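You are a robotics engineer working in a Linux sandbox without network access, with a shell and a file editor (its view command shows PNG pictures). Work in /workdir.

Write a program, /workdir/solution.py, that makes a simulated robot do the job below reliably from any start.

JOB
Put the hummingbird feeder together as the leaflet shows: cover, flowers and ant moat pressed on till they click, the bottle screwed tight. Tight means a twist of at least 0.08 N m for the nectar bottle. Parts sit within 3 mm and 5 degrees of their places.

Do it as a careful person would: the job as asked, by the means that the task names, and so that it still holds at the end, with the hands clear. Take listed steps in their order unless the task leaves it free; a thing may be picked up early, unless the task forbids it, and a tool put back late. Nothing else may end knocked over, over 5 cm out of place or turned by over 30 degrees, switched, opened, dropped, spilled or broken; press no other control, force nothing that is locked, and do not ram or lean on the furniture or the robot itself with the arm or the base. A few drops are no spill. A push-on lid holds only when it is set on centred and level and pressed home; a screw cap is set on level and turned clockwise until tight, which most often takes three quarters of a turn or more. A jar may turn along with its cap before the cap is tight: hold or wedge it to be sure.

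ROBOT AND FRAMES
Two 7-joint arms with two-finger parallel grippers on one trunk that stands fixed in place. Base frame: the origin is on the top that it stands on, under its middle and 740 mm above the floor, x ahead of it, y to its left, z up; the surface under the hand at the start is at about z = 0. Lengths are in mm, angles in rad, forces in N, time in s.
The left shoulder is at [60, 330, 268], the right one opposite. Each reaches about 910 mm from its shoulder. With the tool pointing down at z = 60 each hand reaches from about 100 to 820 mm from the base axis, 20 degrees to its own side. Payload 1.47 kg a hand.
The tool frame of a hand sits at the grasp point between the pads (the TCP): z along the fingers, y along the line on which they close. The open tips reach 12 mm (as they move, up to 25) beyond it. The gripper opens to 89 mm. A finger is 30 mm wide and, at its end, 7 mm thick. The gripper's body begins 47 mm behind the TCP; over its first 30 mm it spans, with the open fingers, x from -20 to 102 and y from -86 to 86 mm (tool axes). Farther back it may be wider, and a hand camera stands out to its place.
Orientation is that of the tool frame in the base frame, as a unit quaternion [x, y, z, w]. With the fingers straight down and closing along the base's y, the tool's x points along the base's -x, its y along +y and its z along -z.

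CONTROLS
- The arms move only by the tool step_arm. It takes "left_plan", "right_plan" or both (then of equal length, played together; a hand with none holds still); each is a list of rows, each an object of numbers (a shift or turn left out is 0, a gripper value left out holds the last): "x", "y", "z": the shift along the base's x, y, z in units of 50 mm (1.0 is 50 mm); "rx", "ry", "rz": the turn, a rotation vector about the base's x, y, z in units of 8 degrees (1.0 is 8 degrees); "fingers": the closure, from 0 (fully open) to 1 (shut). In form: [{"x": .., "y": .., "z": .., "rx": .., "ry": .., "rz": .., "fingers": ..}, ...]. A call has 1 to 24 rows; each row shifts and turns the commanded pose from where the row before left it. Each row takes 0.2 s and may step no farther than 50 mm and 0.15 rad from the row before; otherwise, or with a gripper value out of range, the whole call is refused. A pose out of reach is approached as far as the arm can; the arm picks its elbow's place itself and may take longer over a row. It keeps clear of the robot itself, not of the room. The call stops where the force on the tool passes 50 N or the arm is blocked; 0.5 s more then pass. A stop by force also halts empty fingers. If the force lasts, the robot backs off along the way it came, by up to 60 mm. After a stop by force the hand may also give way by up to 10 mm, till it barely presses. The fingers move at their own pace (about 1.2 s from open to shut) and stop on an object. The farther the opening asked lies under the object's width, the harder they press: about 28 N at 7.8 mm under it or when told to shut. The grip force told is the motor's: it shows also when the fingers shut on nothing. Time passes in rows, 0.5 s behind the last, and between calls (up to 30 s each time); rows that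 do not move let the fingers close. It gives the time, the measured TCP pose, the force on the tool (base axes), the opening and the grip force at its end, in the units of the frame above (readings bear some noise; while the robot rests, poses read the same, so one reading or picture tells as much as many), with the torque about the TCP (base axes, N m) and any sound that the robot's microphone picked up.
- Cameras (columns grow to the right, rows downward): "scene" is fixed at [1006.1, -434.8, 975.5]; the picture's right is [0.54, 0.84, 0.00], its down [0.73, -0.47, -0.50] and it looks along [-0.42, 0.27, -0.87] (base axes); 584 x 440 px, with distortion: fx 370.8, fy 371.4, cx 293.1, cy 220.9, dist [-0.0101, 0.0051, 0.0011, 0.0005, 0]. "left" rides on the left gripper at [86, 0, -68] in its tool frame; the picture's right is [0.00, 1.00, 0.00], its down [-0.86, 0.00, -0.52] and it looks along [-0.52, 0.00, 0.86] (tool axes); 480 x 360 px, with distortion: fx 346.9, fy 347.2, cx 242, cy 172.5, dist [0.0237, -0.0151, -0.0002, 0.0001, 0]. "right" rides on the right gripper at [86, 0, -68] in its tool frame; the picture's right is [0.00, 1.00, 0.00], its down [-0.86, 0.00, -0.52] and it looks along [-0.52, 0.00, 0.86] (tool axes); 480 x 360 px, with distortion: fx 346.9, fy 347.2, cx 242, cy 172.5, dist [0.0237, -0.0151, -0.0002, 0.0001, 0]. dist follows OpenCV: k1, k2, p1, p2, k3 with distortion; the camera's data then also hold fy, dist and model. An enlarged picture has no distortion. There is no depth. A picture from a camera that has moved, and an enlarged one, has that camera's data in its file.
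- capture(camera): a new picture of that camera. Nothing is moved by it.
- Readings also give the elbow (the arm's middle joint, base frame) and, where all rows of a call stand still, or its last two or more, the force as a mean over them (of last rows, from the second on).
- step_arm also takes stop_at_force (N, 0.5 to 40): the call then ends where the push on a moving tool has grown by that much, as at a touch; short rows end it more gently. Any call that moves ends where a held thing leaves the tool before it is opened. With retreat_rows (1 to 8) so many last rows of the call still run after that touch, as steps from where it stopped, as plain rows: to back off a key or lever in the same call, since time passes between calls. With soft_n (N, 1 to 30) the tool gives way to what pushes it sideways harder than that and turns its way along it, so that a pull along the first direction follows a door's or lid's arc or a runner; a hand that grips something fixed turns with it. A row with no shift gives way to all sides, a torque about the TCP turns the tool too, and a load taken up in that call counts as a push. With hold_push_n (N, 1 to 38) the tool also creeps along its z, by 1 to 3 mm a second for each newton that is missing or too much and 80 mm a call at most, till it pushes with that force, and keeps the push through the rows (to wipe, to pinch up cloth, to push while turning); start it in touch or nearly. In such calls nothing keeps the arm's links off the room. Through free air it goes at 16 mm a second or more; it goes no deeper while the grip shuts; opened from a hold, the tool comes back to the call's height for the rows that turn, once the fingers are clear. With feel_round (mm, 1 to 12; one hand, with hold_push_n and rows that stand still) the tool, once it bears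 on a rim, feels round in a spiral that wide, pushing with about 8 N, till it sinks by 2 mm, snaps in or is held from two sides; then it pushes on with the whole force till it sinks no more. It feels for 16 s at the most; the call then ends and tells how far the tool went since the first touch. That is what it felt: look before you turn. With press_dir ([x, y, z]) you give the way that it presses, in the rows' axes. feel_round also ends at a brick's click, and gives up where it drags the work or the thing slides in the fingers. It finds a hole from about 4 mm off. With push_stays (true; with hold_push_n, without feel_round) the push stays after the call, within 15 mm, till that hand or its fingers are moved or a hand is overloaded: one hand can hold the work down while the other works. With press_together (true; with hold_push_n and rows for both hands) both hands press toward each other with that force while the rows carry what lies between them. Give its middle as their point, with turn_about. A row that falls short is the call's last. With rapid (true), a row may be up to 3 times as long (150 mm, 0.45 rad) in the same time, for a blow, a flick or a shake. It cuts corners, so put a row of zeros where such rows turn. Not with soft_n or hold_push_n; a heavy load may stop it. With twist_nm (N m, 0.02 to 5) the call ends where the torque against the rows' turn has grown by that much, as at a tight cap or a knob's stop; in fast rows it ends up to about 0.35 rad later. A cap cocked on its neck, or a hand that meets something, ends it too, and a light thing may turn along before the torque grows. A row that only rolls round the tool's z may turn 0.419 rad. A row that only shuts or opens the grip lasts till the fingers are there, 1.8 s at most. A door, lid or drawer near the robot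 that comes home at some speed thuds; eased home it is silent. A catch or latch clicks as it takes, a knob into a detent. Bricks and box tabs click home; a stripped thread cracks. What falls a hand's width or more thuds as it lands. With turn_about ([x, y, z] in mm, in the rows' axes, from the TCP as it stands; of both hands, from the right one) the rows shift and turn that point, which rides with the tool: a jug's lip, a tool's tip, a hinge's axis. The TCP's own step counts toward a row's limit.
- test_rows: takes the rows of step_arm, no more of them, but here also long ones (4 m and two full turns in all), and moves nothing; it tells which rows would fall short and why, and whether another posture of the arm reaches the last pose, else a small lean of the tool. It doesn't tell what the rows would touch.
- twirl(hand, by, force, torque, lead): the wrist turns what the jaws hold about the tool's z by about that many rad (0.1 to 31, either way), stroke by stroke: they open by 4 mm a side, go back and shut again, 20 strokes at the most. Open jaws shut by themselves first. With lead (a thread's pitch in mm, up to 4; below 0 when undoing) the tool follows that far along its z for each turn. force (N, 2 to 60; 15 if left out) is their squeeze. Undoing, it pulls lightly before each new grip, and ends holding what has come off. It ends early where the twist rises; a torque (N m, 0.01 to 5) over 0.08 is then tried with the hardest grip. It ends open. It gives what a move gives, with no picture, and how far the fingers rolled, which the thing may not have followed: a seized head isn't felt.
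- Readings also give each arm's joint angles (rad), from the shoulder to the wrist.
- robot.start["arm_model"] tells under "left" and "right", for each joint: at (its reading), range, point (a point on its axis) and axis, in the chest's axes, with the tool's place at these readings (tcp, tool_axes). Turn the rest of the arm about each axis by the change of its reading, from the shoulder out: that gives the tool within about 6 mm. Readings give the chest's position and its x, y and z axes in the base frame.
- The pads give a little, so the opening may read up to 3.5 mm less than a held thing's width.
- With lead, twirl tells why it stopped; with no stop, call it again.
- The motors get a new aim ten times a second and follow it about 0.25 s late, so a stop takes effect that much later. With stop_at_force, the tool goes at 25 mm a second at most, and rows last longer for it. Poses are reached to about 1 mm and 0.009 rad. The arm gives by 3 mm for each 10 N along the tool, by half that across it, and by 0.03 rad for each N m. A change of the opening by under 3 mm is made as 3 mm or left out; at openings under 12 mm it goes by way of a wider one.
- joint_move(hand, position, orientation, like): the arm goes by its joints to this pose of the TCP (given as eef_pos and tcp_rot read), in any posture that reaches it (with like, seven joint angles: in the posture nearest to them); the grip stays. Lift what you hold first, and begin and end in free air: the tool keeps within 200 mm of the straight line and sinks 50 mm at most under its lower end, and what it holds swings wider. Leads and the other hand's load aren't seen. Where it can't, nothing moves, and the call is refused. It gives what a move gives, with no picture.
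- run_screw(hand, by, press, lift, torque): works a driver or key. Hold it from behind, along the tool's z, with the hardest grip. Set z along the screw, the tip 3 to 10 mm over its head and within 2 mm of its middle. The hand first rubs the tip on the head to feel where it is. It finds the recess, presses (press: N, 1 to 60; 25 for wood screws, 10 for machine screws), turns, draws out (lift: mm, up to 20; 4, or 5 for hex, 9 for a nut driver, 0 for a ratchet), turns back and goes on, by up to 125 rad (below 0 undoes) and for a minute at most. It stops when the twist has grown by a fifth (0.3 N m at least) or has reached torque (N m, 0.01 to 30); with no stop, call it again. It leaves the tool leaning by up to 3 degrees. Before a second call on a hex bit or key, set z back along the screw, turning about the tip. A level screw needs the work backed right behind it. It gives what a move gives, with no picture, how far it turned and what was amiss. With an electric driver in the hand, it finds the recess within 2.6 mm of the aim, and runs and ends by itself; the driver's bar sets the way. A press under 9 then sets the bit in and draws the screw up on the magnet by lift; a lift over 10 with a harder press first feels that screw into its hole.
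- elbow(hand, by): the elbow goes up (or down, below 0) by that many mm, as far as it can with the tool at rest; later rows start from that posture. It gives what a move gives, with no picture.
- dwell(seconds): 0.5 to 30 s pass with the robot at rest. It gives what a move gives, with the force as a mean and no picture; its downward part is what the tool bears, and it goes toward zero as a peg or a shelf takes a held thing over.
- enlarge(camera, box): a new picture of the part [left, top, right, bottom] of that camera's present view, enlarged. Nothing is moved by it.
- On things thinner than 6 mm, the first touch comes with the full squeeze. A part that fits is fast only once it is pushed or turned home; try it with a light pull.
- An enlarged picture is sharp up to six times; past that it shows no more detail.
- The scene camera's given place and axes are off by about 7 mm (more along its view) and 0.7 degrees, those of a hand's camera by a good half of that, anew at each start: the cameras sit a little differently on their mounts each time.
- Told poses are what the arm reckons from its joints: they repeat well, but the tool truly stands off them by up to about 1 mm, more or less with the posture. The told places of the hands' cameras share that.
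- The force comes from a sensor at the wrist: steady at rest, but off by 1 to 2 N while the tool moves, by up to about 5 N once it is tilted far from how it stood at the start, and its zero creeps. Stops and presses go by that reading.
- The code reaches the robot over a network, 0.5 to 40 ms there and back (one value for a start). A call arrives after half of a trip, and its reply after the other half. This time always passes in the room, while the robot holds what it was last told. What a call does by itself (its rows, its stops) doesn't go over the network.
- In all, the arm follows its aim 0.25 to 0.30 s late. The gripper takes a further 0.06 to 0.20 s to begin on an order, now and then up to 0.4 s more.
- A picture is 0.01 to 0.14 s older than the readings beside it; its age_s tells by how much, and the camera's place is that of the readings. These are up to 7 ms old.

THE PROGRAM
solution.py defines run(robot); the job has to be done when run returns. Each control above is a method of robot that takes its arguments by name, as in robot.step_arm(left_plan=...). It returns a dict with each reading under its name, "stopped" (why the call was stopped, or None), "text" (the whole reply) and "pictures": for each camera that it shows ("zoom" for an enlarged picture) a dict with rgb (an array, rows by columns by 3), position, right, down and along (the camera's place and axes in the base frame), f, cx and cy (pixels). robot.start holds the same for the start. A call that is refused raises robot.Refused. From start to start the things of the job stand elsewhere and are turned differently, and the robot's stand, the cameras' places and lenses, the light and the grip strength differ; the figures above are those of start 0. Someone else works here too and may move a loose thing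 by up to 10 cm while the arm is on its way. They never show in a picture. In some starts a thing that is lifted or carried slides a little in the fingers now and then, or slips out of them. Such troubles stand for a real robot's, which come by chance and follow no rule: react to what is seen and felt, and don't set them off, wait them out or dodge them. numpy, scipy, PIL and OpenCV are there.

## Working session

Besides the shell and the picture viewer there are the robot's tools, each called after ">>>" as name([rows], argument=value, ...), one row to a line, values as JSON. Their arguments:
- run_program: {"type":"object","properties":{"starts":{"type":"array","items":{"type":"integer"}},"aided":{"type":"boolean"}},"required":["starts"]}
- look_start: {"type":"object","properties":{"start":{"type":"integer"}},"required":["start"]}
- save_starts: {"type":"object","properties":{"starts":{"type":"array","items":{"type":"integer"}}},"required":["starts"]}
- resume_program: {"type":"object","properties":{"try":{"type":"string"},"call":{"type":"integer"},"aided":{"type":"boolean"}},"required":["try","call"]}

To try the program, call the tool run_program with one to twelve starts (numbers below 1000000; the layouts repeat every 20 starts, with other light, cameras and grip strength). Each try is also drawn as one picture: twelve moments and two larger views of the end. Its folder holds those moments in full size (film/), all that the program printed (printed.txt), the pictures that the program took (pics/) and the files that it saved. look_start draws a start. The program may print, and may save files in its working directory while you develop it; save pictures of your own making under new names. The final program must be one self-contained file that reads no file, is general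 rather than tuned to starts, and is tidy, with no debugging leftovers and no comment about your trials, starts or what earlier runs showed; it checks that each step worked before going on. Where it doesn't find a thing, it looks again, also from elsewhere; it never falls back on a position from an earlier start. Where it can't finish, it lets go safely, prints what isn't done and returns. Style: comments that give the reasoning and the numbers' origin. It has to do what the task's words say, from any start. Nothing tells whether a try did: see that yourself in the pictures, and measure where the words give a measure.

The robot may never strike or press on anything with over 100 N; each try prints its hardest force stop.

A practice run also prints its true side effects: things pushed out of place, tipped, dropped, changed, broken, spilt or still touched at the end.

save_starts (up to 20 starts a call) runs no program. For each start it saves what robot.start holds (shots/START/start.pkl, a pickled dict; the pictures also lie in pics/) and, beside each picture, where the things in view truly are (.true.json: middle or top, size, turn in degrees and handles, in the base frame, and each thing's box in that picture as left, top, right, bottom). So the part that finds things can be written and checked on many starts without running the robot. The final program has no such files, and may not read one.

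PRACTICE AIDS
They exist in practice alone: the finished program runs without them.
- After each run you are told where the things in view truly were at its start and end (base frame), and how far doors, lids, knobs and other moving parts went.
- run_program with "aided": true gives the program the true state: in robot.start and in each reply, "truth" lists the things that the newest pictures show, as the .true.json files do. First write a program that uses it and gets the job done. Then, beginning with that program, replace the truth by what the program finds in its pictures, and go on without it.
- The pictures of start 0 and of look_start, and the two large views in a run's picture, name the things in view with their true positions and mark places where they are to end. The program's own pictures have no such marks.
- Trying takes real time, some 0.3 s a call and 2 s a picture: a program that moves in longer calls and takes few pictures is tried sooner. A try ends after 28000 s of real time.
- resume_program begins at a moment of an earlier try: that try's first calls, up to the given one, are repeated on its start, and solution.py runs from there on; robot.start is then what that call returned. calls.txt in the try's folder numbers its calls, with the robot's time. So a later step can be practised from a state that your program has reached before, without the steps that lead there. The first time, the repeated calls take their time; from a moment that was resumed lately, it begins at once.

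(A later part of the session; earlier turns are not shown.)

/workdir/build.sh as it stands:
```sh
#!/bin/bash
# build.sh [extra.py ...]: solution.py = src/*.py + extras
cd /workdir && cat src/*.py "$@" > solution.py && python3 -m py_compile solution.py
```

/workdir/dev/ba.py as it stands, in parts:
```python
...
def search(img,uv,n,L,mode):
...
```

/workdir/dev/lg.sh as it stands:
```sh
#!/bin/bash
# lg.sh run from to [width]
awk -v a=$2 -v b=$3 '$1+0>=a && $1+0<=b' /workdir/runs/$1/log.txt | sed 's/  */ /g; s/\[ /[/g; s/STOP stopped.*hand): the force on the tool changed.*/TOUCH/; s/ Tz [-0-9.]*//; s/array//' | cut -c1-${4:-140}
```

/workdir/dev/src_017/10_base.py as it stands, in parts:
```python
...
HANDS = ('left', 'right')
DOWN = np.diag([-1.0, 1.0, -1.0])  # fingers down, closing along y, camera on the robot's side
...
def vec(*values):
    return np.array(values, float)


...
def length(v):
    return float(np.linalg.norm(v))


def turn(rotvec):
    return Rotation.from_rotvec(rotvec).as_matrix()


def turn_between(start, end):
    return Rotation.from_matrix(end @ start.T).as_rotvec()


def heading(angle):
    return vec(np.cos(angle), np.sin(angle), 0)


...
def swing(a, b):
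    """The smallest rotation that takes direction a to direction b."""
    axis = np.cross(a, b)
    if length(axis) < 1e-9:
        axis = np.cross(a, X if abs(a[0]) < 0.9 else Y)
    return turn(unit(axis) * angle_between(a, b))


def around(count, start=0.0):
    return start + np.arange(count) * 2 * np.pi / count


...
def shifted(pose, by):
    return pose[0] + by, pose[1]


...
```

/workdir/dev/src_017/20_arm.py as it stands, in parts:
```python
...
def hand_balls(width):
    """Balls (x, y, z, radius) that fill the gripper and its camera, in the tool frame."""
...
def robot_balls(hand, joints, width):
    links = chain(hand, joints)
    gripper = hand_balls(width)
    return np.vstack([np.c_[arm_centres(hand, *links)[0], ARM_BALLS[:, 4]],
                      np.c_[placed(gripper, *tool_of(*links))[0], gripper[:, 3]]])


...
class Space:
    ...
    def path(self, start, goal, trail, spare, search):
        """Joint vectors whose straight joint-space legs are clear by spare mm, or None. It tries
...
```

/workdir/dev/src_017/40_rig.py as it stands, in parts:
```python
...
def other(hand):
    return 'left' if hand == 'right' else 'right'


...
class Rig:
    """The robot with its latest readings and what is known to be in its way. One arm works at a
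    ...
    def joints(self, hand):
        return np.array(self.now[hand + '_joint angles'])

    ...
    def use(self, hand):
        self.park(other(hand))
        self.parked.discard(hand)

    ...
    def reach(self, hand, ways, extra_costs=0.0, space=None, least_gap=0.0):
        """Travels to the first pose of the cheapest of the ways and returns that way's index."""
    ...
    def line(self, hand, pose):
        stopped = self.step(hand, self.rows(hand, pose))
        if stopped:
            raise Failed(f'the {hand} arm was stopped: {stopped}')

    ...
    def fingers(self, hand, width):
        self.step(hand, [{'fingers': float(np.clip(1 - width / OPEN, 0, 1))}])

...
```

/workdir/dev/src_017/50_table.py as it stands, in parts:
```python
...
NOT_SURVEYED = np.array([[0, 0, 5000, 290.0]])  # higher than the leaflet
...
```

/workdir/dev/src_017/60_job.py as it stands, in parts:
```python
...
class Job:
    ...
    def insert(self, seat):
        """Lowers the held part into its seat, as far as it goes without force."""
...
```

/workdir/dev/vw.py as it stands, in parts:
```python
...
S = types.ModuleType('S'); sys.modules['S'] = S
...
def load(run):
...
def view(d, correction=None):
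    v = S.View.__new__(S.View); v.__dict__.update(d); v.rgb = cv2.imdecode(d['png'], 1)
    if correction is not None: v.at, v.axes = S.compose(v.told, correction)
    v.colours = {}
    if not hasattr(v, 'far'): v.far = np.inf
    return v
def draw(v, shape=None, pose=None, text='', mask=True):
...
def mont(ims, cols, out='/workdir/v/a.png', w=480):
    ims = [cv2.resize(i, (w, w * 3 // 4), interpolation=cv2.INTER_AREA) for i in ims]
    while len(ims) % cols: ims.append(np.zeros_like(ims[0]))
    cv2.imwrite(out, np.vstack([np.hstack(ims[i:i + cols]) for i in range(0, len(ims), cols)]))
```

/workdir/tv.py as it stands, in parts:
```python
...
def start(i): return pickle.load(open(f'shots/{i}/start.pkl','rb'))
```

```bash
cd /workdir && cut -c1-120 runs/017_start16/printed.txt | awk '{t=$1; $1=""; if($0!=p){print t,$0; n=0}; p=$0}'; grep -E "SPOT|leaflet|BOARD" runs/017_start16/log.txt | head -12; grep -E "PLAN|SEE identify flower" runs/017_start16/log.txt | sed 's/  */ /g; s/array//' | cut -c1-130 | head -60
```

```text
161  the flowers: no hand can take the flower where it lies
321  the flowers: the right arm was stopped: stopped (right hand): the held thing left the tool; the commanded pose is no
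368  the flowers: no camera gets a view of that place
376  Not done: the flowers, the bottle, the ant moat
 33.9 SPOT basin [334.   46.   19.2] v20
 33.9 SPOT ring [ 574.  -174.     9.1] v20
 33.9 SPOT cover [858. -22.  15.] v20
 33.9 SPOT bottle [ -26. -194.   27.] v20
 33.9 SPOT moat [130.  10.  28.] v20
 33.9 SPOT board [ 158.  -114.    27.5] v20
 33.9 SPOT flower [  82.  -166.    12.3] v20
 33.9 SPOT flower [230.   70.   12.3] v20
 33.9 SPOT flower [  30.  -138.    24.4] v20
 33.9 SPOT flower [506.    6.   12.3] v20
 33.9 leaflet [[252.0, 231.0, 0.0], [685.0, 191.0, 0.0], [700.0, 354.0, 284.0], [267.0, 394.0, 284.0]] tall 443
 33.9 BOARD [ 153.  -112.3   27.5] -0 ['0.79', '0.49']
 41.9 SEE identify flower v22 [224.9 68.7 12.2] tilt 0.0 low -0.1 share 0.97 err [-0.1 -0.3 -0.8] tilt 0 
 41.9 PLAN basin ('right', 'grip 0', ([370., 75., 0.]), 0.0, False) cpu 0.2
 61.2 PLAN ring ('right', 'grip 0', ([369.7, 73.5, 18.4]), 0.0, True) cpu 0.1
 84.1 PLAN cover ('right', 'grip 6', ([369.1, 72.8, 30. ]), 0.0, True) cpu 0.4
118.7 SEE identify flower v37 [ 78.8 -168.6 12.1] tilt 0.0 low -0.2 share 1.00 err [ 0.8 -0.6 -0.9] tilt 0 
118.7 SEE identify flower v38 [ 34.3 -141.9 24.4] tilt 0.0 low 12.0 share 0.97 err [ 1.3 0.1 -0.6] tilt 0 
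118.7 PLAN flower ('left', 'grip 1', ([326.1, 62.9, 45. ]), 0.0, True) cpu 0.1
141.7 SEE identify flower v43 [225.7 68.3 12.1] tilt 0.0 low -0.2 share 0.99 err [ 0.7 -0.7 -0.9] tilt 0 
141.7 PLAN flower ('left', 'grip 0', ([381.2, 31.3, 45. ]), 0.0, True) cpu 0.1
161.4 SEE identify flower v48 [ 34.3 -141.7 24.3] tilt 0.0 low 12.0 share 0.96 err [ 1.3 0.3 -0.7] tilt 0 
161.4 PLAN flower None cpu 0.3
161.4 PLAN flower None cpu 0.6
166.6 SEE identify flower v50 [507.2 3.2 12.2] tilt 0.0 low -0.1 share 1.00 err [ 0.2 -0.8 -0.8] tilt 0 
166.6 PLAN flower ('left', 'grip 0', ([411.9, 83.6, 45. ]), 0.0, True) cpu 0.2
187.9 SEE identify flower v55 [ 33.1 -142.5 24.4] tilt 0.0 low 12.0 share 1.00 err [ 0.1 -0.5 -0.6] tilt 0 
187.9 PLAN flower None cpu 0.4
187.9 PLAN flower None cpu 0.6
196.3 SEE identify flower v56 [ 33.6 -142. 24.2] tilt 0.0 low 11.9 share 1.00 err [ 0.6 0. -0.8] tilt 0 
196.3 PLAN flower None cpu 0.3
196.3 PLAN flower None cpu 0.6
208.0 SEE identify flower v57 [ 33.9 -142.7 24.3] tilt 0.0 low 12.0 share 0.98 err [ 0.9 -0.7 -0.7] tilt 0 
208.0 PLAN flower None cpu 0.3
208.0 PLAN flower None cpu 0.6
212.7 SEE identify flower v58 [ 32.7 -142.6 24.3] tilt 0.0 low 12.0 share 0.99 err [-0.3 -0.6 -0.7] tilt 0 
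212.7 PLAN flower None cpu 0.3
212.7 PLAN flower None cpu 0.5
221.1 SEE identify flower v59 [ 33.3 -142. 24.2] tilt 0.0 low 11.9 share 0.99 err [ 0.3 0. -0.8] tilt 0 
221.1 PLAN flower None cpu 0.3
221.1 PLAN flower None cpu 0.5
232.6 SEE identify flower v60 [ 34.2 -141.9 24.3] tilt 0.0 low 11.9 share 0.96 err [ 1.2 0.1 -0.7] tilt 0 
232.6 PLAN flower None cpu 0.3
232.6 PLAN flower None cpu 0.5
239.0 SEE identify flower v61 [ 32.6 -142.5 24.3] tilt 0.0 low 12.0 share 0.97 err [-0.4 -0.5 -0.7] tilt 0 
239.0 PLAN flower None cpu 0.3
239.0 PLAN flower None cpu 0.6
243.3 SEE identify flower v62 [ 32.7 -141.7 24.2] tilt 0.0 low 11.9 share 0.99 err [-0.3 0.3 -0.8] tilt 0 
243.3 PLAN flower None cpu 0.4
243.3 PLAN flower None cpu 0.6
254.5 SEE identify flower v63 [ 34.2 -141.7 24.3] tilt 0.0 low 11.9 share 0.95 err [ 1.2 0.3 -0.7] tilt 0 
254.5 PLAN flower None cpu 0.3
254.5 PLAN flower None cpu 0.6
259.3 SEE identify flower v64 [ 32.5 -142.3 24.3] tilt 0.0 low 12.0 share 0.99 err [-0.5 -0.3 -0.7] tilt 0 
259.3 PLAN flower None cpu 0.3
259.3 PLAN flower None cpu 0.6
267.6 SEE identify flower v65 [ 33.3 -141.9 24.2] tilt 0.0 low 11.9 share 1.00 err [ 0.3 0.1 -0.8] tilt 0 
267.6 PLAN flower None cpu 0.3
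267.6 PLAN flower None cpu 0.6
278.5 SEE identify flower v66 [ 34.3 -142. 24.2] tilt 0.0 low 11.9 share 0.93 err [ 1.3 0. -0.8] tilt 0 
278.5 PLAN flower None cpu 0.3
278.5 PLAN flower None cpu 0.5
283.5 SEE identify flower v67 [ 33. -142.7 24.3] tilt 0.0 low 12.0 share 0.97 err [ 0. -0.7 -0.7] tilt 0 
283.5 PLAN flower None cpu 0.3
283.5 PLAN flower None cpu 0.6
287.7 SEE identify flower v68 [ 33.1 -141.8 24.2] tilt 0.0 low 11.9 share 1.00 err [ 0.1 0.2 -0.8] tilt 0 
287.7 PLAN flower None cpu 0.3
287.7 PLAN flower None cpu 0.5
298.7 SEE identify flower v69 [ 34.6 -142. 24.2] tilt 0.0 low 11.9 share 0.94 err [ 1.6 -0. -0.8] tilt 0 
298.7 PLAN flower ('right', 'grip 8', ([360.2, 113.9, 45. ]), 0.0, True) cpu 0.4
328.1 SEE identify flower v72 [168.5 101.9 11.9] tilt 41.3 low 0.0 share 0.02 err [-126.5 48.9 -0.1] tilt 41 LOW
```

```bash
cd /workdir && dev/lg.sh 017_start16 298 377 150 | grep -v "leg<reach<survey\|line<survey" | head -50; python3 - <<'E'
import sys; sys.path.insert(0,'dev')
from vw import *
V,F=load('017_start16')
ims=[draw(view(V[i]),text=str(i)+' %.0f'%V[i]['t'],mask=False) for i in (48,56,57,70,71,72,73,74,75) if i in V]
mont(ims,3)
E
```

```text
298.7 #213 leg<reach<aim l [74.6 -118.5 99.3] tilt 27 F [-0.1 -0.3 0. ] w 24.5 q7 -1.27 
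298.7 SEE identify flower v69 [34.6 -142. 24.2] tilt 0.0 low 11.9 share 0.94 err [1.6 -0. -0.8] tilt 0 
298.7 PLAN flower ('right', 'grip 8', ([360.2, 113.9, 45. ]), 0.0, True) cpu 0.4
302.9 #215 leg<reach<park l [248.8 421.4 558. ] tilt 0 F [-0.5 -0.1 -0.3] w 24.5 q7 -2.68 
304.2 #216 fingers<pick<bring r [248.7 -421.3 558. ] tilt 0 F [-0.3 0.6 -0.3] w 20.9 q7 -2.51 
306.2 #217 leg<reach<pick r [374.7 67.5 324.3] tilt 58 F [-3.5 -0.1 0. ] w 20.9 q7 -2.05 
310.8 #218 leg<reach<pick r [63.4 -147.9 105.5] tilt 29 F [-1.8 1. -0.2] w 20.9 q7 -2.63 
310.8 SEE confirm flower v70 [31.6 -142.1 24.4] tilt 0.0 low 12.1 share 1.00 err [-1.4 -0.1 -0.6] tilt 0 
311.7 #220 line<pick<bring r [56.2 -147. 96.8] tilt 29 F [-1.8 1. -0.1] w 20.9 q7 -2.64 
314.1 #221 feel<pick<bring r [33.9 -143.6 56.4] tilt 29 F [-1.9 1. 0. ] w 20.9 q7 -2.79 
315.3 #222 fingers<pick<bring r [33.6 -142.8 56.7] tilt 29 F [-1.8 0.9 -0.1] w 13.7 q7 -2.79 
316.3 #223 line<lift<pick r [34.2 -143. 111.7] tilt 29 F [-1.9 1.2 0. ] w 13.7 q7 -2.54 
316.3 HAND flower v71 d [-0. -0.3 0.4] [0.1 -0.2 -0.9] share 0.68 err [-2.1 0.5 -0.6] tilt 2 
316.3 REFUSED joint_move leg<reach<carry it found no way there; nothing moved
318.3 #225 leg<leg<reach r [128.3 -33.2 112.8] tilt 20 F [-0.9 0.3 -0.1] w 13.7 q7 -1.81 
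319.9 #226 leg<leg<reach r [205.1 94.8 165.2] tilt 35 F [-0.9 -1. -0.5] w 13.7 q7 -1.04 
319.9 REFUSED joint_move leg<reach<carry it found no way there; nothing moved
319.9 REFUSED joint_move leg<leg<reach it found no way there; nothing moved
321.1 #227 leg<leg<leg r [209.1 122.1 170. ] tilt 39 F [-0.7 -1.2 0.1] w 0.0 q7 -1.17 STOP stopped (right hand): the held thing left the tool; the com
321.1 PRINT the flowers: the right arm was stopped: stopped (right hand): the held thing left the tool; the commanded pose is now the measured one
322.2 #228 fingers<release<recover r [208.8 121.6 169.9] tilt 39 F [-1.1 -1.1 -0.4] w 20.9 q7 -1.16 
323.2 #229 line<release<recover r [200.1 87.7 212.2] tilt 39 F [-1.1 -0.8 -0.2] w 20.9 q7 -1.04 
326.9 #230 leg<reach<aim r [217.1 134.7 211.8] tilt 1 F [-0.5 0.7 -0.2] w 20.9 q7 0.21 
328.1 #231 leg<reach<aim r [217.2 134.4 101.2] tilt 1 F [-0.3 0.6 -0.1] w 20.9 q7 0.23 
328.1 SEE identify flower v72 [168.5 101.9 11.9] tilt 41.3 low 0.0 share 0.02 err [-126.5 48.9 -0.1] tilt 41 LOW
330.4 #233 leg<reach<aim r [371.9 104.5 180.5] tilt 1 F [-0.1 0.2 -0.4] w 20.9 q7 -0.62 
330.4 SEE identify cover v73 [370.7 72.1 44.9] tilt 0.0 low 29.9 share 0.93 err [-0.3 -0.9 -0.1] tilt 0 
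332.5 #235 leg<reach<aim r [271.3 228.3 277.6] tilt 1 F [-0.3 0.6 -0.1] w 20.9 q7 0.17 
332.5 SPOT flower None v74
335.0 #237 leg<reach<aim r [313.8 72.2 277.5] tilt 1 F [0. 0.4 -0.3] w 20.9 q7 1.55 
335.0 SPOT flower None v75
351.6 #255 leg<reach<park r [249. -421.4 557.8] tilt 0 F [-0.2 0.4 -0.6] w 20.9 q7 -2.51 
365.3 SPOT flower [774. 718. 12.3] v91
368.4 #272 leg<reach<park l [248.5 421.9 558.2] tilt 0 F [0. -0.4 0.3] w 24.5 q7 2.51 
368.4 PRINT the flowers: no camera gets a view of that place
369.2 #273 leg<reach<park r [249.1 -421.1 558.4] tilt 0 F [-0.3 0.6 -0.2] w 20.9 q7 -2.51 
370.0 #274 leg<reach<park l [248.6 421.9 558. ] tilt 0 F [0. -0.3 0. ] w 24.5 q7 2.52 
370.0 PRINT the flowers: no camera gets a view of that place
370.8 #275 leg<reach<park r [249.1 -421.1 558.4] tilt 0 F [-0.3 0.7 -0.3] w 20.9 q7 -2.51 
371.6 #276 leg<reach<park l [248.6 421.9 558. ] tilt 0 F [-0.1 -0.3 0. ] w 24.5 q7 2.52 
371.6 PRINT the flowers: no camera gets a view of that place
372.4 #277 leg<reach<park r [249.1 -421.1 558.4] tilt 0 F [-0.3 0.6 -0.2] w 20.9 q7 -2.51 
373.3 #278 leg<reach<park l [248.6 421.9 558. ] tilt 0 F [0. -0.3 0. ] w 24.5 q7 2.52 
373.3 PRINT the flowers: no camera gets a view of that place
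374.1 #279 leg<reach<park r [249.1 -421.1 558.4] tilt 0 F [-0.3 0.7 -0.3] w 20.9 q7 -2.51 
374.9 #280 leg<reach<park l [248.6 421.9 558. ] tilt 0 F [0. -0.3 0. ] w 24.5 q7 2.52 
374.9 PRINT the flowers: no camera gets a view of that place
375.7 #281 leg<reach<park r [249.1 -421.1 558.4] tilt 0 F [-0.3 0.7 -0.2] w 20.9 q7 -2.51 
375.7 PRINT Not done: the flowers, the bottle, the ant moat
375.7 END cpu 58 MB 293
```

View /workdir/v/a.png

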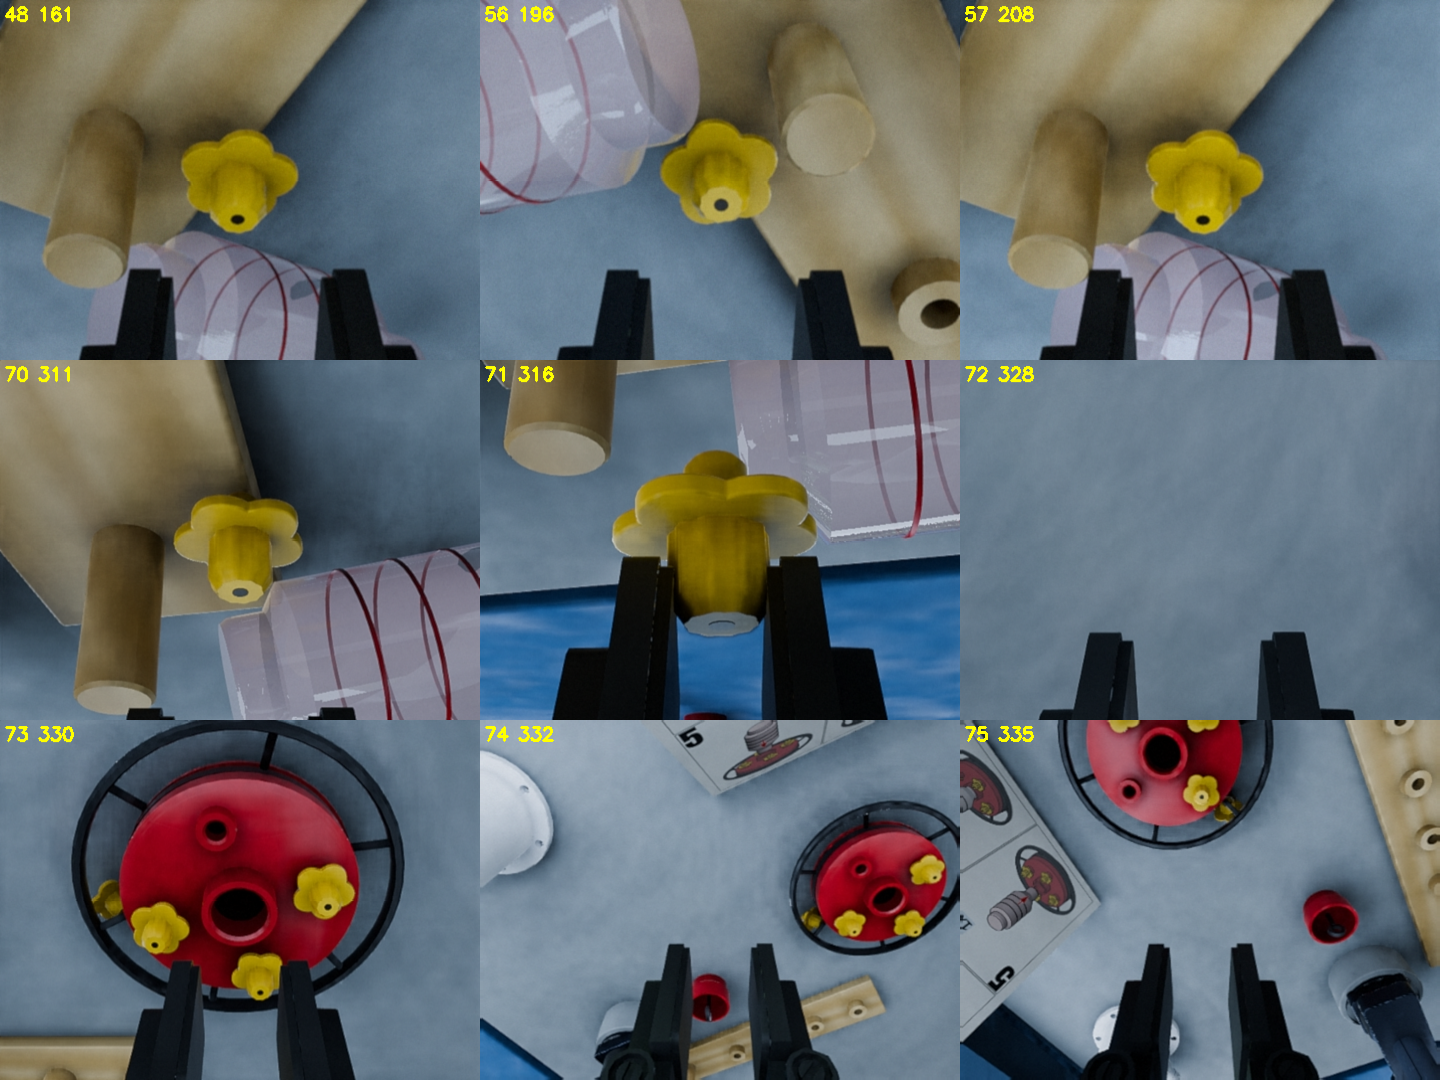

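```bash
cd /workdir
cat > exp/e10.py <<'E'

def run(robot):
    import pickle, re
    rig = Rig(robot); out = []
    for hand in HANDS:
        pose = rig.pose(hand)
        if pose[0][2] < 325: rig.line(hand, shifted(pose, (330 - pose[0][2]) * Z))
    rig.obstacles['tall'] = NOT_SURVEYED
    def row(a, b): return dict(zip(('x', 'y', 'z', 'rx', 'ry', 'rz'), np.r_[(b[0] - a[0]) / 50, np.degrees(turn_between(a[1], b[1])) / 8].tolist()))
    def series(tag, hand, base, az, widths, zs, tilts, yaws):
        rig.use(hand); way = heading(az)
        for yaw in yaws:
            R0 = turn((az + yaw) * Z) @ DOWN
            try: rig.reach(hand, [[(base + 270 * way + 400 * Z, R0)]])
            except NoWay: print('noway', tag, yaw); continue
            for w in widths:
                rig.fingers(hand, w)
                for z in zs:
                    for tilt in tilts:
                        R = swing(-Z, -Z * np.cos(tilt) - way * np.sin(tilt)) @ R0
                        a, b, c = rig.pose(hand), (base + 270 * way + z * Z, R), (base + 20 * way + z * Z, R)
                        try: text = robot.test_rows(**{hand + '_plan': [row(a, b), row(b, c)]})['text']
                        except robot.Refused as e: text = 'REF ' + str(e)
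                        out.append(dict(tag=tag, hand=hand, base=base, az=az, yaw=yaw, w=w, z=z, tilt=tilt, R=R, end=c[0], way=way, text=text, q=rig.joints(hand), qo=rig.joints(other(hand))))
        pickle.dump(out, open('guard.pkl', 'wb')); print(tag, len(out), out[-1]['text'][:200])
    B = vec(60, -330, 0); k = int(robot.start['left_eef_pos'][0] * 10) % 1000
    mode = MODE(robot)
    if mode == 0: series('own', 'right', B, 0.5, (25, 80), (40, 90), (0, .25, .5, .75, 1.0, 1.3), around(8))
    if mode == 1: series('other', 'left', B, 1.0, (25, 80), (40, 90), (0, .25, .5, .75, 1.0, 1.3), around(8))
    if mode == 2:
        series('mast', 'right', np.zeros(3), 0.0, (25,), (40, 120), (0, .4, .8, 1.2), around(8))
        series('mast2', 'left', np.zeros(3), -1.0, (25,), (40, 120), (0, .4, .8, 1.2), around(8))
E
python3 - <<'E'
import pickle
L=[]
for i in (0,1,2):
    s=pickle.load(open(f'/workdir/shots/{i}/start.pkl','rb')); print(s['left_eef_pos'],s['right_eef_pos']); L.append(s['left_eef_pos'])
open('/workdir/exp/e10.py','a').write('\ndef MODE(robot): return int(np.argmin([length(np.array(robot.start["left_eef_pos"]) - p) for p in %r]))\n'%([list(map(float,p)) for p in L],))
E
./build.sh exp/e10.py
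```

```text
[390.3, 33.6, 308.1] [665.2, -330.5, 216.1]
[376.0, 108.9, 307.1] [428.0, -269.8, 321.0]
[407.4, 478.9, 256.6] [454.7, 88.5, 286.9]
```

>>> run_program(starts=[0,1,2], aided=true)

```text
start 0: the program crashed; ended at 5 s after 3 calls; force stops 0; side effects: none; picture: runs/018_start0/film.png
truly, at the start (base frame, mm): feeder basin middle [432.0, -124.0, 20.0], turned -155.0 degrees; perch ring middle [656.0, -168.0, 10.0], turned -83.0 degrees; feeder cover middle [872.0, -249.0, 15.0], turned -59.0 degrees; plastic flower middle [-26.0, -193.0, 13.0], turned 152.0 degrees; plastic flower middle [145.0, -29.0, 13.0], turned -149.0 degrees; plastic flower middle [255.0, -51.0, 11.0], turned -11.0 degrees; nectar bottle middle [43.0, -188.0, 29.0], turned -134.0 degrees; ant moat middle [253.0, 2.0, 28.0], turned -83.0 degrees; feeder leaflet middle [459.0, 313.0, 133.0], turned -4.0 degrees; drying board middle [153.0, -109.0, 28.0], turned 0.0 degrees
truly, at the end (base frame, mm): feeder basin middle [432.0, -124.0, 20.0], turned -155.0 degrees; perch ring middle [656.0, -168.0, 10.0], turned -83.0 degrees; feeder cover middle [872.0, -249.0, 15.0], turned -59.0 degrees; plastic flower middle [145.0, -29.0, 13.0], turned -149.0 degrees; plastic flower middle [255.0, -51.0, 11.0], turned -11.0 degrees; ant moat middle [253.0, 2.0, 28.0], turned -83.0 degrees
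noway own 0.0
noway own 0.7853981633974483
noway own 1.5707963267948966
noway own 2.356194490192345
noway own 3.141592653589793
noway own 3.9269908169872414
noway own 4.71238898038469
noway own 5.497787143782138
Traceback (most recent call last):
  File "solution.py", line 2167, in run
    if mode == 0: series('own', 'right', B, 0.5, (25, 80), (40, 90), (0, .25, .5, .75, 1.0, 1.3), around(8))
                  ~~~~~~^^^^^^^^^^^^^^^^^^^^^^^^^^^^^^^^^^^^^^^^^^^^^^^^^^^^^^^^^^^^^^^^^^^^^^^^^^^^^^^^^^^^
  File "solution.py", line 2164, in series
    pickle.dump(out, open('guard.pkl', 'wb')); print(tag, len(out), out[-1]['text'][:200])
                                                                    ~~~^^^^
IndexError: list index out of range

start 1: the program ran to its end; ended at 47 s after 193 calls; force stops 0; side effects: none; picture: runs/018_start1/film.png
truly, at the start (base frame, mm): feeder basin middle [450.0, -144.0, 20.0], turned -85.0 degrees; perch ring middle [681.0, -142.0, 10.0], turned -8.0 degrees; feeder cover middle [869.0, -12.0, 15.0], turned -95.0 degrees; plastic flower middle [237.0, 52.0, 13.0], turned -54.0 degrees; plastic flower middle [361.0, 3.0, 13.0], turned -84.0 degrees; plastic flower middle [-7.0, -131.0, 25.0], turned -68.0 degrees; plastic flower middle [144.0, -121.0, 25.0], turned 65.0 degrees; nectar bottle middle [203.0, -191.0, 27.0], turned 17.0 degrees; ant moat middle [137.0, 71.0, 28.0], turned 46.0 degrees; feeder leaflet middle [513.0, 271.0, 133.0], turned -19.0 degrees; drying board middle [153.0, -110.0, 28.0], turned 0.0 degrees
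truly, at the end (base frame, mm): feeder basin middle [450.0, -144.0, 20.0], turned -85.0 degrees; perch ring middle [681.0, -142.0, 10.0], turned -8.0 degrees; feeder cover middle [869.0, -12.0, 15.0], turned -95.0 degrees; plastic flower middle [237.0, 52.0, 13.0], turned -54.0 degrees; plastic flower middle [361.0, 3.0, 13.0], turned -84.0 degrees; plastic flower middle [-7.0, -131.0, 25.0], turned -68.0 degrees; plastic flower middle [144.0, -121.0, 25.0], turned 65.0 degrees; nectar bottle middle [203.0, -191.0, 27.0], turned 17.0 degrees; ant moat middle [137.0, 71.0, 28.0], turned 46.0 degrees; drying board middle [153.0, -110.0, 28.0], turned 0.0 degrees
noway other 3.9269908169872414
other 168 left hand would fall short: row 2 (row 2: joint 1 at its end (1 is at the shoulder); short by 102.0 mm and 0.0 rad; no clear posture reaches the last pose from here)

start 2: the program ran to its end; ended at 66 s after 174 calls; force stops 0; side effects: none; picture: runs/018_start2/film.png
truly, at the start (base frame, mm): feeder basin middle [194.0, 195.0, 20.0], turned 179.0 degrees; perch ring middle [386.0, 60.0, 10.0], turned -92.0 degrees; feeder cover middle [304.0, -222.0, 15.0], turned 177.0 degrees; plastic flower middle [394.0, 522.0, 13.0], turned -31.0 degrees; plastic flower middle [166.0, 563.0, 25.0], turned -167.0 degrees; plastic flower middle [383.0, 381.0, 13.0], turned -4.0 degrees; nectar bottle middle [349.0, 444.0, 27.0], turned -8.0 degrees; ant moat middle [415.0, 321.0, 28.0], turned -177.0 degrees; feeder leaflet middle [614.0, 249.0, 133.0], turned -93.0 degrees; drying board middle [194.0, 539.0, 28.0], turned -85.0 degrees
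truly, at the end (base frame, mm): feeder basin middle [194.0, 195.0, 20.0], turned 179.0 degrees; perch ring middle [386.0, 60.0, 10.0], turned -92.0 degrees; feeder cover middle [304.0, -222.0, 15.0], turned 177.0 degrees; plastic flower middle [394.0, 522.0, 13.0], turned -31.0 degrees; plastic flower middle [166.0, 563.0, 25.0], turned -167.0 degrees; plastic flower middle [383.0, 381.0, 13.0], turned -4.0 degrees; nectar bottle middle [349.0, 444.0, 27.0], turned -8.0 degrees; ant moat middle [415.0, 321.0, 28.0], turned -177.0 degrees
mast 64 right hand would fall short: row 2 (row 2: the arm would meet the robot's body; short by 30.0 mm and 0.0 rad; no clear posture reaches the last pose from here)
noway mast2 0.0
mast2 120 left hand would fall short: row 1, 2 (row 1: the arm would meet the other arm; short by 244.0 mm and 1.03 rad; no clear posture reaches the last pose from here)
```

```bash
cd /workdir && sed -i 's/(base + 270 \* way + 400 \* Z, R0)/(base + 330 * way + 340 * Z, R0)/' exp/e10.py && ./build.sh exp/e10.py && cat > dev/t_guard.py <<'E'
import sys,re,collections; sys.path.insert(0,'dev')
from vw import *
def data(*runs):
    for run in runs:
        for d in pickle.load(open(f'runs/{run}/guard.pkl','rb')):
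            m=re.search(r'\(row (\d): ([^;]*); short by ([\d.]+) mm and ([\d.]+) rad',d['text'])
            d['row'],d['why'],d['short']=(int(m[1]),m[2],float(m[3])) if m else (0,d['text'][:60],0)
            d['at']=d['end']+d['way']*d['short']; yield d
if __name__=='__main__':
    D=list(data(*sys.argv[1:]))
    for k,n in collections.Counter((d['tag'],d['row'],d['why']) for d in D).items(): print(k,n)
    for d in D:
        if d['row']==2 and 'would meet' in d['why']:
            g=S.hand_balls(d['w']); c=d['at']+g[:,:3]@d['R'].T
            fixed=S.MAST_BALLS if 'mast' in d['tag'] else S.robot_balls('right',d['qo'] if d['hand']=='left' else d['q'],25)[:5]
            G=np.linalg.norm(c[:,None]-fixed[:,:3],axis=-1)-fixed[:,3]-g[:,3:]
            i,j=np.unravel_index(G.argmin(),G.shape)
            print(d['tag'],'yaw %.1f w %d z %d tilt %.2f'%(d['yaw'],d['w'],d['z'],d['tilt']),d['why'][19:],'r %.0f'%(d['short']+20),'gap %.0f'%G.min(),g[i].round().astype(int),j)
E
python3 dev/t_guard.py 018_start1 018_start2 | awk 'NR<16 || NR%2==0' | head -100
```

```text
('other', 2, 'the arm would meet the other arm') 62
('other', 2, "the arm would meet the robot's body") 96
('other', 2, 'joint 1, 2 at its end (1 is at the shoulder)') 1
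('other', 2, 'joint 1 at its end (1 is at the shoulder)') 7
('other', 2, 'joint 1, 7 at its end (1 is at the shoulder)') 2
('mast', 2, "the arm would meet the robot's body") 64
('mast2', 1, 'the arm would meet the other arm') 56
other yaw 0.0 w 25 z 40 tilt 0.00 the other arm r 175 gap 17 [ 86   0 -73  23] 1
other yaw 0.0 w 25 z 40 tilt 0.25 the robot's body r 150 gap 14 [ 86   0 -73  23] 2
other yaw 0.0 w 25 z 40 tilt 0.50 the robot's body r 120 gap 7 [ 86   0 -73  23] 2
other yaw 0.0 w 25 z 40 tilt 0.75 the robot's body r 105 gap 18 [12 16 21  4] 0
other yaw 0.0 w 25 z 40 tilt 1.00 the robot's body r 107 gap 19 [ 12 -16  21   4] 0
other yaw 0.0 w 25 z 40 tilt 1.30 the robot's body r 106 gap 20 [ 12 -16  21   4] 0
other yaw 0.0 w 25 z 90 tilt 0.00 the other arm r 175 gap 17 [ 86   0 -73  23] 2
other yaw 0.0 w 25 z 90 tilt 0.25 the other arm r 144 gap 10 [ 86   0 -73  23] 3
other yaw 0.0 w 25 z 90 tilt 0.50 the other arm r 166 gap 53 [ 86   0 -73  23] 3
other yaw 0.0 w 25 z 90 tilt 1.00 the other arm r 111 gap 35 [12 16 21  4] 1
other yaw 0.0 w 80 z 40 tilt 0.00 the other arm r 175 gap 17 [ 86   0 -73  23] 1
other yaw 0.0 w 80 z 40 tilt 0.50 the robot's body r 120 gap 7 [ 86   0 -73  23] 2
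other yaw 0.0 w 80 z 40 tilt 1.00 the robot's body r 93 gap 24 [ 12 -44  12   4] 0
other yaw 0.0 w 80 z 90 tilt 0.00 the other arm r 175 gap 17 [ 86   0 -73  23] 2
other yaw 0.0 w 80 z 90 tilt 0.50 the other arm r 166 gap 53 [ 86   0 -73  23] 3
other yaw 0.0 w 80 z 90 tilt 1.00 the other arm r 111 gap 51 [12 44 12  4] 1
other yaw 0.8 w 25 z 40 tilt 0.00 the other arm r 175 gap 57 [ 86   0 -73  23] 1
other yaw 0.8 w 25 z 40 tilt 0.50 the robot's body r 107 gap 14 [12 16 21  4] 0
other yaw 0.8 w 25 z 40 tilt 1.00 the robot's body r 110 gap 18 [12 16 21  4] 0
other yaw 0.8 w 25 z 90 tilt 0.00 the other arm r 179 gap 60 [ 86   0 -73  23] 2
other yaw 0.8 w 25 z 90 tilt 0.50 the robot's body r 109 gap 30 [12 16 21  4] 1
other yaw 0.8 w 25 z 90 tilt 1.00 the robot's body r 103 gap 21 [12 16 21  4] 1
other yaw 0.8 w 80 z 40 tilt 0.00 the other arm r 175 gap 57 [ 86   0 -73  23] 1
other yaw 0.8 w 80 z 40 tilt 0.50 the robot's body r 112 gap 13 [12 44 12  4] 0
other yaw 0.8 w 80 z 40 tilt 1.00 the robot's body r 103 gap 19 [12 44 12  4] 0
other yaw 0.8 w 80 z 90 tilt 0.00 the other arm r 179 gap 60 [ 86   0 -73  23] 2
other yaw 0.8 w 80 z 90 tilt 0.50 the other arm r 105 gap 15 [12 44 12  4] 1
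other yaw 0.8 w 80 z 90 tilt 1.00 the robot's body r 96 gap 18 [12 44 12  4] 1
other yaw 1.6 w 25 z 40 tilt 0.00 the other arm r 174 gap 59 [  0  46 -45  20] 0
other yaw 1.6 w 25 z 40 tilt 0.50 the robot's body r 109 gap 19 [ 0 20  9  8] 0
other yaw 1.6 w 25 z 40 tilt 1.00 the robot's body r 109 gap 18 [ 0 16 21  4] 0
other yaw 1.6 w 25 z 90 tilt 0.00 the other arm r 189 gap 75 [  0  46 -45  20] 2
other yaw 1.6 w 25 z 90 tilt 0.50 the other arm r 109 gap 21 [  0  46 -45  20] 2
other yaw 1.6 w 25 z 90 tilt 1.00 the robot's body r 106 gap 26 [ 0 16 21  4] 1
other yaw 1.6 w 80 z 40 tilt 0.00 the other arm r 174 gap 42 [  0  62 -55  20] 1
other yaw 1.6 w 80 z 40 tilt 0.50 the robot's body r 128 gap 21 [ 0 44 12  4] 0
other yaw 1.6 w 80 z 40 tilt 1.00 the robot's body r 115 gap 26 [ 0 44 12  4] 0
other yaw 1.6 w 80 z 90 tilt 0.00 the other arm r 189 gap 57 [  0  62 -55  20] 2
other yaw 1.6 w 80 z 90 tilt 0.50 the robot's body r 116 gap 11 [  0  60 -31  17] 2
other yaw 1.6 w 80 z 90 tilt 1.00 the robot's body r 103 gap 19 [ 0 44 12  4] 1
other yaw 2.4 w 25 z 40 tilt 0.00 the other arm r 174 gap 74 [  0  46 -45  20] 0
other yaw 2.4 w 25 z 40 tilt 0.50 the robot's body r 109 gap 16 [-12  16  21   4] 0
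other yaw 2.4 w 25 z 40 tilt 1.00 the robot's body r 110 gap 18 [-12  16  21   4] 0
other yaw 2.4 w 25 z 90 tilt 0.00 the other arm r 175 gap 75 [   0   14 -122   40] 3
other yaw 2.4 w 25 z 90 tilt 0.50 the robot's body r 110 gap 31 [-12  16  21   4] 1
other yaw 2.4 w 25 z 90 tilt 1.00 the robot's body r 106 gap 24 [-12  16  21   4] 1
other yaw 2.4 w 80 z 40 tilt 0.00 the other arm r 174 gap 66 [  0  60 -31  17] 0
other yaw 2.4 w 80 z 40 tilt 0.50 the robot's body r 123 gap 23 [-12  44  12   4] 0
other yaw 2.4 w 80 z 40 tilt 1.00 the robot's body r 114 gap 29 [-12  44  12   4] 0
other yaw 2.4 w 80 z 90 tilt 0.00 the other arm r 175 gap 69 [  0  62 -55  20] 2
other yaw 2.4 w 80 z 90 tilt 0.50 the robot's body r 111 gap 21 [-12  44  12   4] 1
other yaw 2.4 w 80 z 90 tilt 1.00 the robot's body r 102 gap 23 [-12  44  12   4] 1
other yaw 3.1 w 25 z 40 tilt 0.00 the other arm r 174 gap 85 [   0   14 -122   40] 2
other yaw 3.1 w 25 z 40 tilt 0.50 the robot's body r 99 gap 15 [-12  16  21   4] 0
other yaw 3.1 w 25 z 40 tilt 1.00 the robot's body r 107 gap 19 [-12 -16  21   4] 0
other yaw 3.1 w 25 z 90 tilt 0.00 the other arm r 175 gap 86 [   0   14 -122   40] 3
other yaw 3.1 w 25 z 90 tilt 0.50 the other arm r 109 gap 37 [-12 -16  21   4] 0
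other yaw 3.1 w 25 z 90 tilt 1.00 the robot's body r 107 gap 31 [-12 -16  21   4] 1
other yaw 3.1 w 80 z 40 tilt 0.00 the other arm r 174 gap 85 [   0   14 -122   40] 2
other yaw 3.1 w 80 z 40 tilt 0.50 the robot's body r 93 gap 23 [-12 -44  12   4] 0
other yaw 3.1 w 80 z 40 tilt 1.00 the robot's body r 93 gap 24 [-12 -44  12   4] 0
other yaw 3.1 w 80 z 90 tilt 0.00 the other arm r 174 gap 85 [   0   14 -122   40] 3
other yaw 3.1 w 80 z 90 tilt 0.50 the other arm r 107 gap 48 [-12 -44  12   4] 1
other yaw 3.1 w 80 z 90 tilt 1.00 the robot's body r 89 gap 31 [-12 -44  12   4] 1
other yaw 4.7 w 25 z 40 tilt 0.00 the other arm r 174 gap 59 [  0 -46 -45  20] 0
other yaw 4.7 w 25 z 40 tilt 0.50 the robot's body r 109 gap 19 [  0 -20   9   8] 0
other yaw 4.7 w 25 z 40 tilt 1.30 the robot's body r 106 gap 18 [  0 -16  21   4] 0
other yaw 4.7 w 25 z 90 tilt 0.25 the other arm r 141 gap 38 [  0 -46 -45  20] 2
other yaw 4.7 w 80 z 40 tilt 0.00 the other arm r 174 gap 42 [  0 -62 -55  20] 1
other yaw 4.7 w 80 z 40 tilt 0.50 the robot's body r 128 gap 21 [  0 -44  12   4] 0
other yaw 4.7 w 80 z 40 tilt 1.30 the robot's body r 105 gap 31 [  0 -44  12   4] 1
other yaw 4.7 w 80 z 90 tilt 0.25 the other arm r 141 gap 25 [  0 -62 -55  20] 2
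other yaw 5.5 w 25 z 40 tilt 0.00 the other arm r 175 gap 57 [ 86   0 -73  23] 1
other yaw 5.5 w 25 z 40 tilt 0.50 the robot's body r 109 gap 16 [ 12 -16  21   4] 0
other yaw 5.5 w 25 z 40 tilt 1.00 the robot's body r 111 gap 19 [ 12 -16  21   4] 0
other yaw 5.5 w 25 z 90 tilt 0.00 the other arm r 175 gap 57 [ 86   0 -73  23] 2
other yaw 5.5 w 25 z 90 tilt 0.50 the robot's body r 110 gap 31 [ 12 -16  21   4] 1
other yaw 5.5 w 25 z 90 tilt 1.00 the robot's body r 106 gap 24 [ 12 -16  21   4] 1
other yaw 5.5 w 80 z 40 tilt 0.25 the other arm r 123 gap 20 [ 12 -44  12   4] 0
other yaw 5.5 w 80 z 40 tilt 0.75 the robot's body r 119 gap 25 [ 12 -44  12   4] 0
other yaw 5.5 w 80 z 40 tilt 1.30 the robot's body r 103 gap 31 [ 12 -44  12   4] 0
other yaw 5.5 w 80 z 90 tilt 0.25 the other arm r 135 gap 41 [ 86   0 -73  23] 2
other yaw 5.5 w 80 z 90 tilt 0.75 the robot's body r 107 gap 21 [ 12 -44  12   4] 1
mast yaw 0.0 w 25 z 40 tilt 0.00 the robot's body r 120 gap -43 [ 86   0 -73  23] 2
mast yaw 0.0 w 25 z 40 tilt 0.80 the robot's body r 81 gap 8 [ 12 -16  21   4] 0
mast yaw 0.0 w 25 z 120 tilt 0.00 the robot's body r 100 gap -5 [ 86   0 -73  23] 8
mast yaw 0.0 w 25 z 120 tilt 0.80 the robot's body r 40 gap -21 [-12 -16  21   4] 2
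mast yaw 0.8 w 25 z 40 tilt 0.00 the robot's body r 81 gap -25 [  0  18 -84  38] 2
mast yaw 0.8 w 25 z 40 tilt 0.80 the robot's body r 90 gap 11 [12 16 21  4] 0
mast yaw 0.8 w 25 z 120 tilt 0.00 the robot's body r 50 gap -34 [12 16 21  4] 2
mast yaw 0.8 w 25 z 120 tilt 0.80 the robot's body r 51 gap -20 [ 0 16 21  4] 2
mast yaw 1.6 w 25 z 40 tilt 0.00 the robot's body r 98 gap -27 [  0  46 -45  20] 2
mast yaw 1.6 w 25 z 40 tilt 0.80 the robot's body r 86 gap 2 [  0  32 -21  17] 2
```

>>> run_program(starts=[0], aided=true)

```text
start 0: the program ran to its end; ended at 58 s after 228 calls; force stops 0; side effects: none; picture: runs/019_start0/film.png
truly, at the start (base frame, mm): feeder basin middle [432.0, -124.0, 20.0], turned -155.0 degrees; perch ring middle [656.0, -168.0, 10.0], turned -83.0 degrees; feeder cover middle [872.0, -249.0, 15.0], turned -59.0 degrees; plastic flower middle [-26.0, -193.0, 13.0], turned 152.0 degrees; plastic flower middle [145.0, -29.0, 13.0], turned -149.0 degrees; plastic flower middle [255.0, -51.0, 11.0], turned -11.0 degrees; nectar bottle middle [43.0, -188.0, 29.0], turned -134.0 degrees; ant moat middle [253.0, 2.0, 28.0], turned -83.0 degrees; feeder leaflet middle [459.0, 313.0, 133.0], turned -4.0 degrees; drying board middle [153.0, -109.0, 28.0], turned 0.0 degrees
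truly, at the end (base frame, mm): feeder basin middle [432.0, -124.0, 20.0], turned -155.0 degrees; perch ring middle [656.0, -168.0, 10.0], turned -83.0 degrees; feeder cover middle [872.0, -249.0, 15.0], turned -59.0 degrees; plastic flower middle [-26.0, -193.0, 13.0], turned 152.0 degrees; plastic flower middle [145.0, -29.0, 13.0], turned -149.0 degrees; plastic flower middle [273.0, -170.0, 13.0], turned 105.0 degrees; plastic flower middle [255.0, -51.0, 11.0], turned -11.0 degrees; nectar bottle middle [43.0, -188.0, 29.0], turned -134.0 degrees; ant moat middle [253.0, 2.0, 28.0], turned -83.0 degrees; drying board middle [153.0, -109.0, 28.0], turned 0.0 degrees
own 192 right hand would fall short: row 2 (row 2: the arm would meet the robot's body; short by 77.0 mm and 0.0 rad; no clear posture reaches the last pose from here)
```

```bash
cd /workdir && python3 - <<'E'
import sys; sys.path.insert(0,'dev')
from t_guard import *
D=list(data('019_start0','018_start1','018_start2'))
print(collections.Counter((d['row'],d['why'][:40]) for d in D if d['tag']=='own'))
for tag in ('own','other','mast'):
  for w in (25,80):
    for z in (40,90,120):
      rows=[d for d in D if d['tag']==tag and d['w']==w and d['z']==z]
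      if not rows or (w==80 and z==90): continue
      print(tag,w,z)
      for t in sorted({d['tilt'] for d in rows}):
        print('  %.2f'%t,' '.join('%3d%s'%(d['short']+20,{'the arm would meet the other arm':'o',"the arm would meet the robot's body":'b','the arm would meet itself':'s'}.get(d['why'],'?') if d['row']==2 else '!') for d in rows if d['tilt']==t))
E
```

```text
Counter({(2, "the arm would meet the robot's body"): 156, (2, 'joint 4 at its end (1 is at the shoulder'): 21, (2, 'joint 2, 4 at its end (1 is at the shoul'): 12, (2, 'joint 4, 7 at its end (1 is at the shoul'): 3})
own 25 40
  0.00 205b 206? 174? 174? 174? 174? 176? 176?
  0.25 166b 115? 141? 111? 103? 109b 142? 111b
  0.50 135b 114b 115b 115b 103b 114b 114b 115b
  0.75 109b 116b 114b 118b 110b 116b 114b 118b
  1.00 111b 116b 115b 118b 112b 116b 114b 118b
  1.30 111b 112b 112b 114b 111b 112b 112b 114b
own 25 90
  0.00 187b 160? 147? 147? 147? 146? 146? 147?
  0.25 152b 111b 122b 114b 103b 113b 122b 113b
  0.50 119b 115b 115b 116b 109b 115b 114b 116b
  0.75 111b 116b 114b 118b 111b 116b 114b 118b
  1.00 111b 111b 112b 112b 112b 111b 112b 112b
  1.30 109b 106b 103b 109b 109b 107b 103b 109b
own 80 40
  0.00 205b 206? 176? 174? 174? 174? 176? 176?
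  0.25 166b 122b 143? 143? 103? 122b 142? 143?
  0.50 135b 122b 135b 128b  96b 122b 133b 127b
  0.75  96b 118b 128b 124b  97b 119b 127b 124b
  1.00  95b 112b 122b 119b  96b 112b 120b 119b
  1.30  93b 103b 111b 109b  94b 103b 110b 109b
other 25 40
  0.00 175o 175o 174o 174o 174o 174o 175o
  0.25 150b 120o 120o 119o 120o 120o 120o
  0.50 120b 107b 109b 109b  99b 109b 109b
  0.75 105b 110b 109b 111b 106b 118? 111b
  1.00 107b 110b 109b 110b 107b 109b 111b
  1.30 106b 106b 106b 107b 106b 106b 107b
other 25 90
  0.00 175o 179o 189o 175o 175o 175o 175o
  0.25 144o 140o 149o 133o 137o 141o 135o
  0.50 166o 109b 109o 110b 109o 169? 110b
  0.75 145o 110b 109b 111b 106b 125? 111b
  1.00 111o 103b 106b 106b 107b 106b 106b
  1.30 103b 102b  98b 103b 103b 123? 122?
other 80 40
  0.00 175o 175o 174o 174o 174o 174o 175o
  0.25 150b 120o 132b 123o 119o 132b 123o
  0.50 120b 112b 128b 123b  93b 128b 123b
  0.75  93b 110b 122b 119b  93b 122? 119b
  1.00  93b 103b 115b 114b  93b 115b 114b
  1.30  90b  94b 105b 105b  90b 105b 103b
mast 25 40
  0.00 120b  81b  98b  78b  68b  79b  97b  79b
  0.40  73b  87b  86b  86b  75b  86b  86b  86b
  0.80  81b  90b  86b  89b  81b  89b  86b  89b
  1.20  81b  86b  84b  84b  81b  84b  84b  84b
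mast 25 120
  0.00 100b  50b  67b  48b  48b  48b  67b  53b
  0.40  51b  51b  48b  50b  47b  50b  48b  50b
  0.80  40b  51b  47b  50b  40b  50b  47b  48b
  1.20  43b  51b  48b  50b  43b  50b  48b  50b
```

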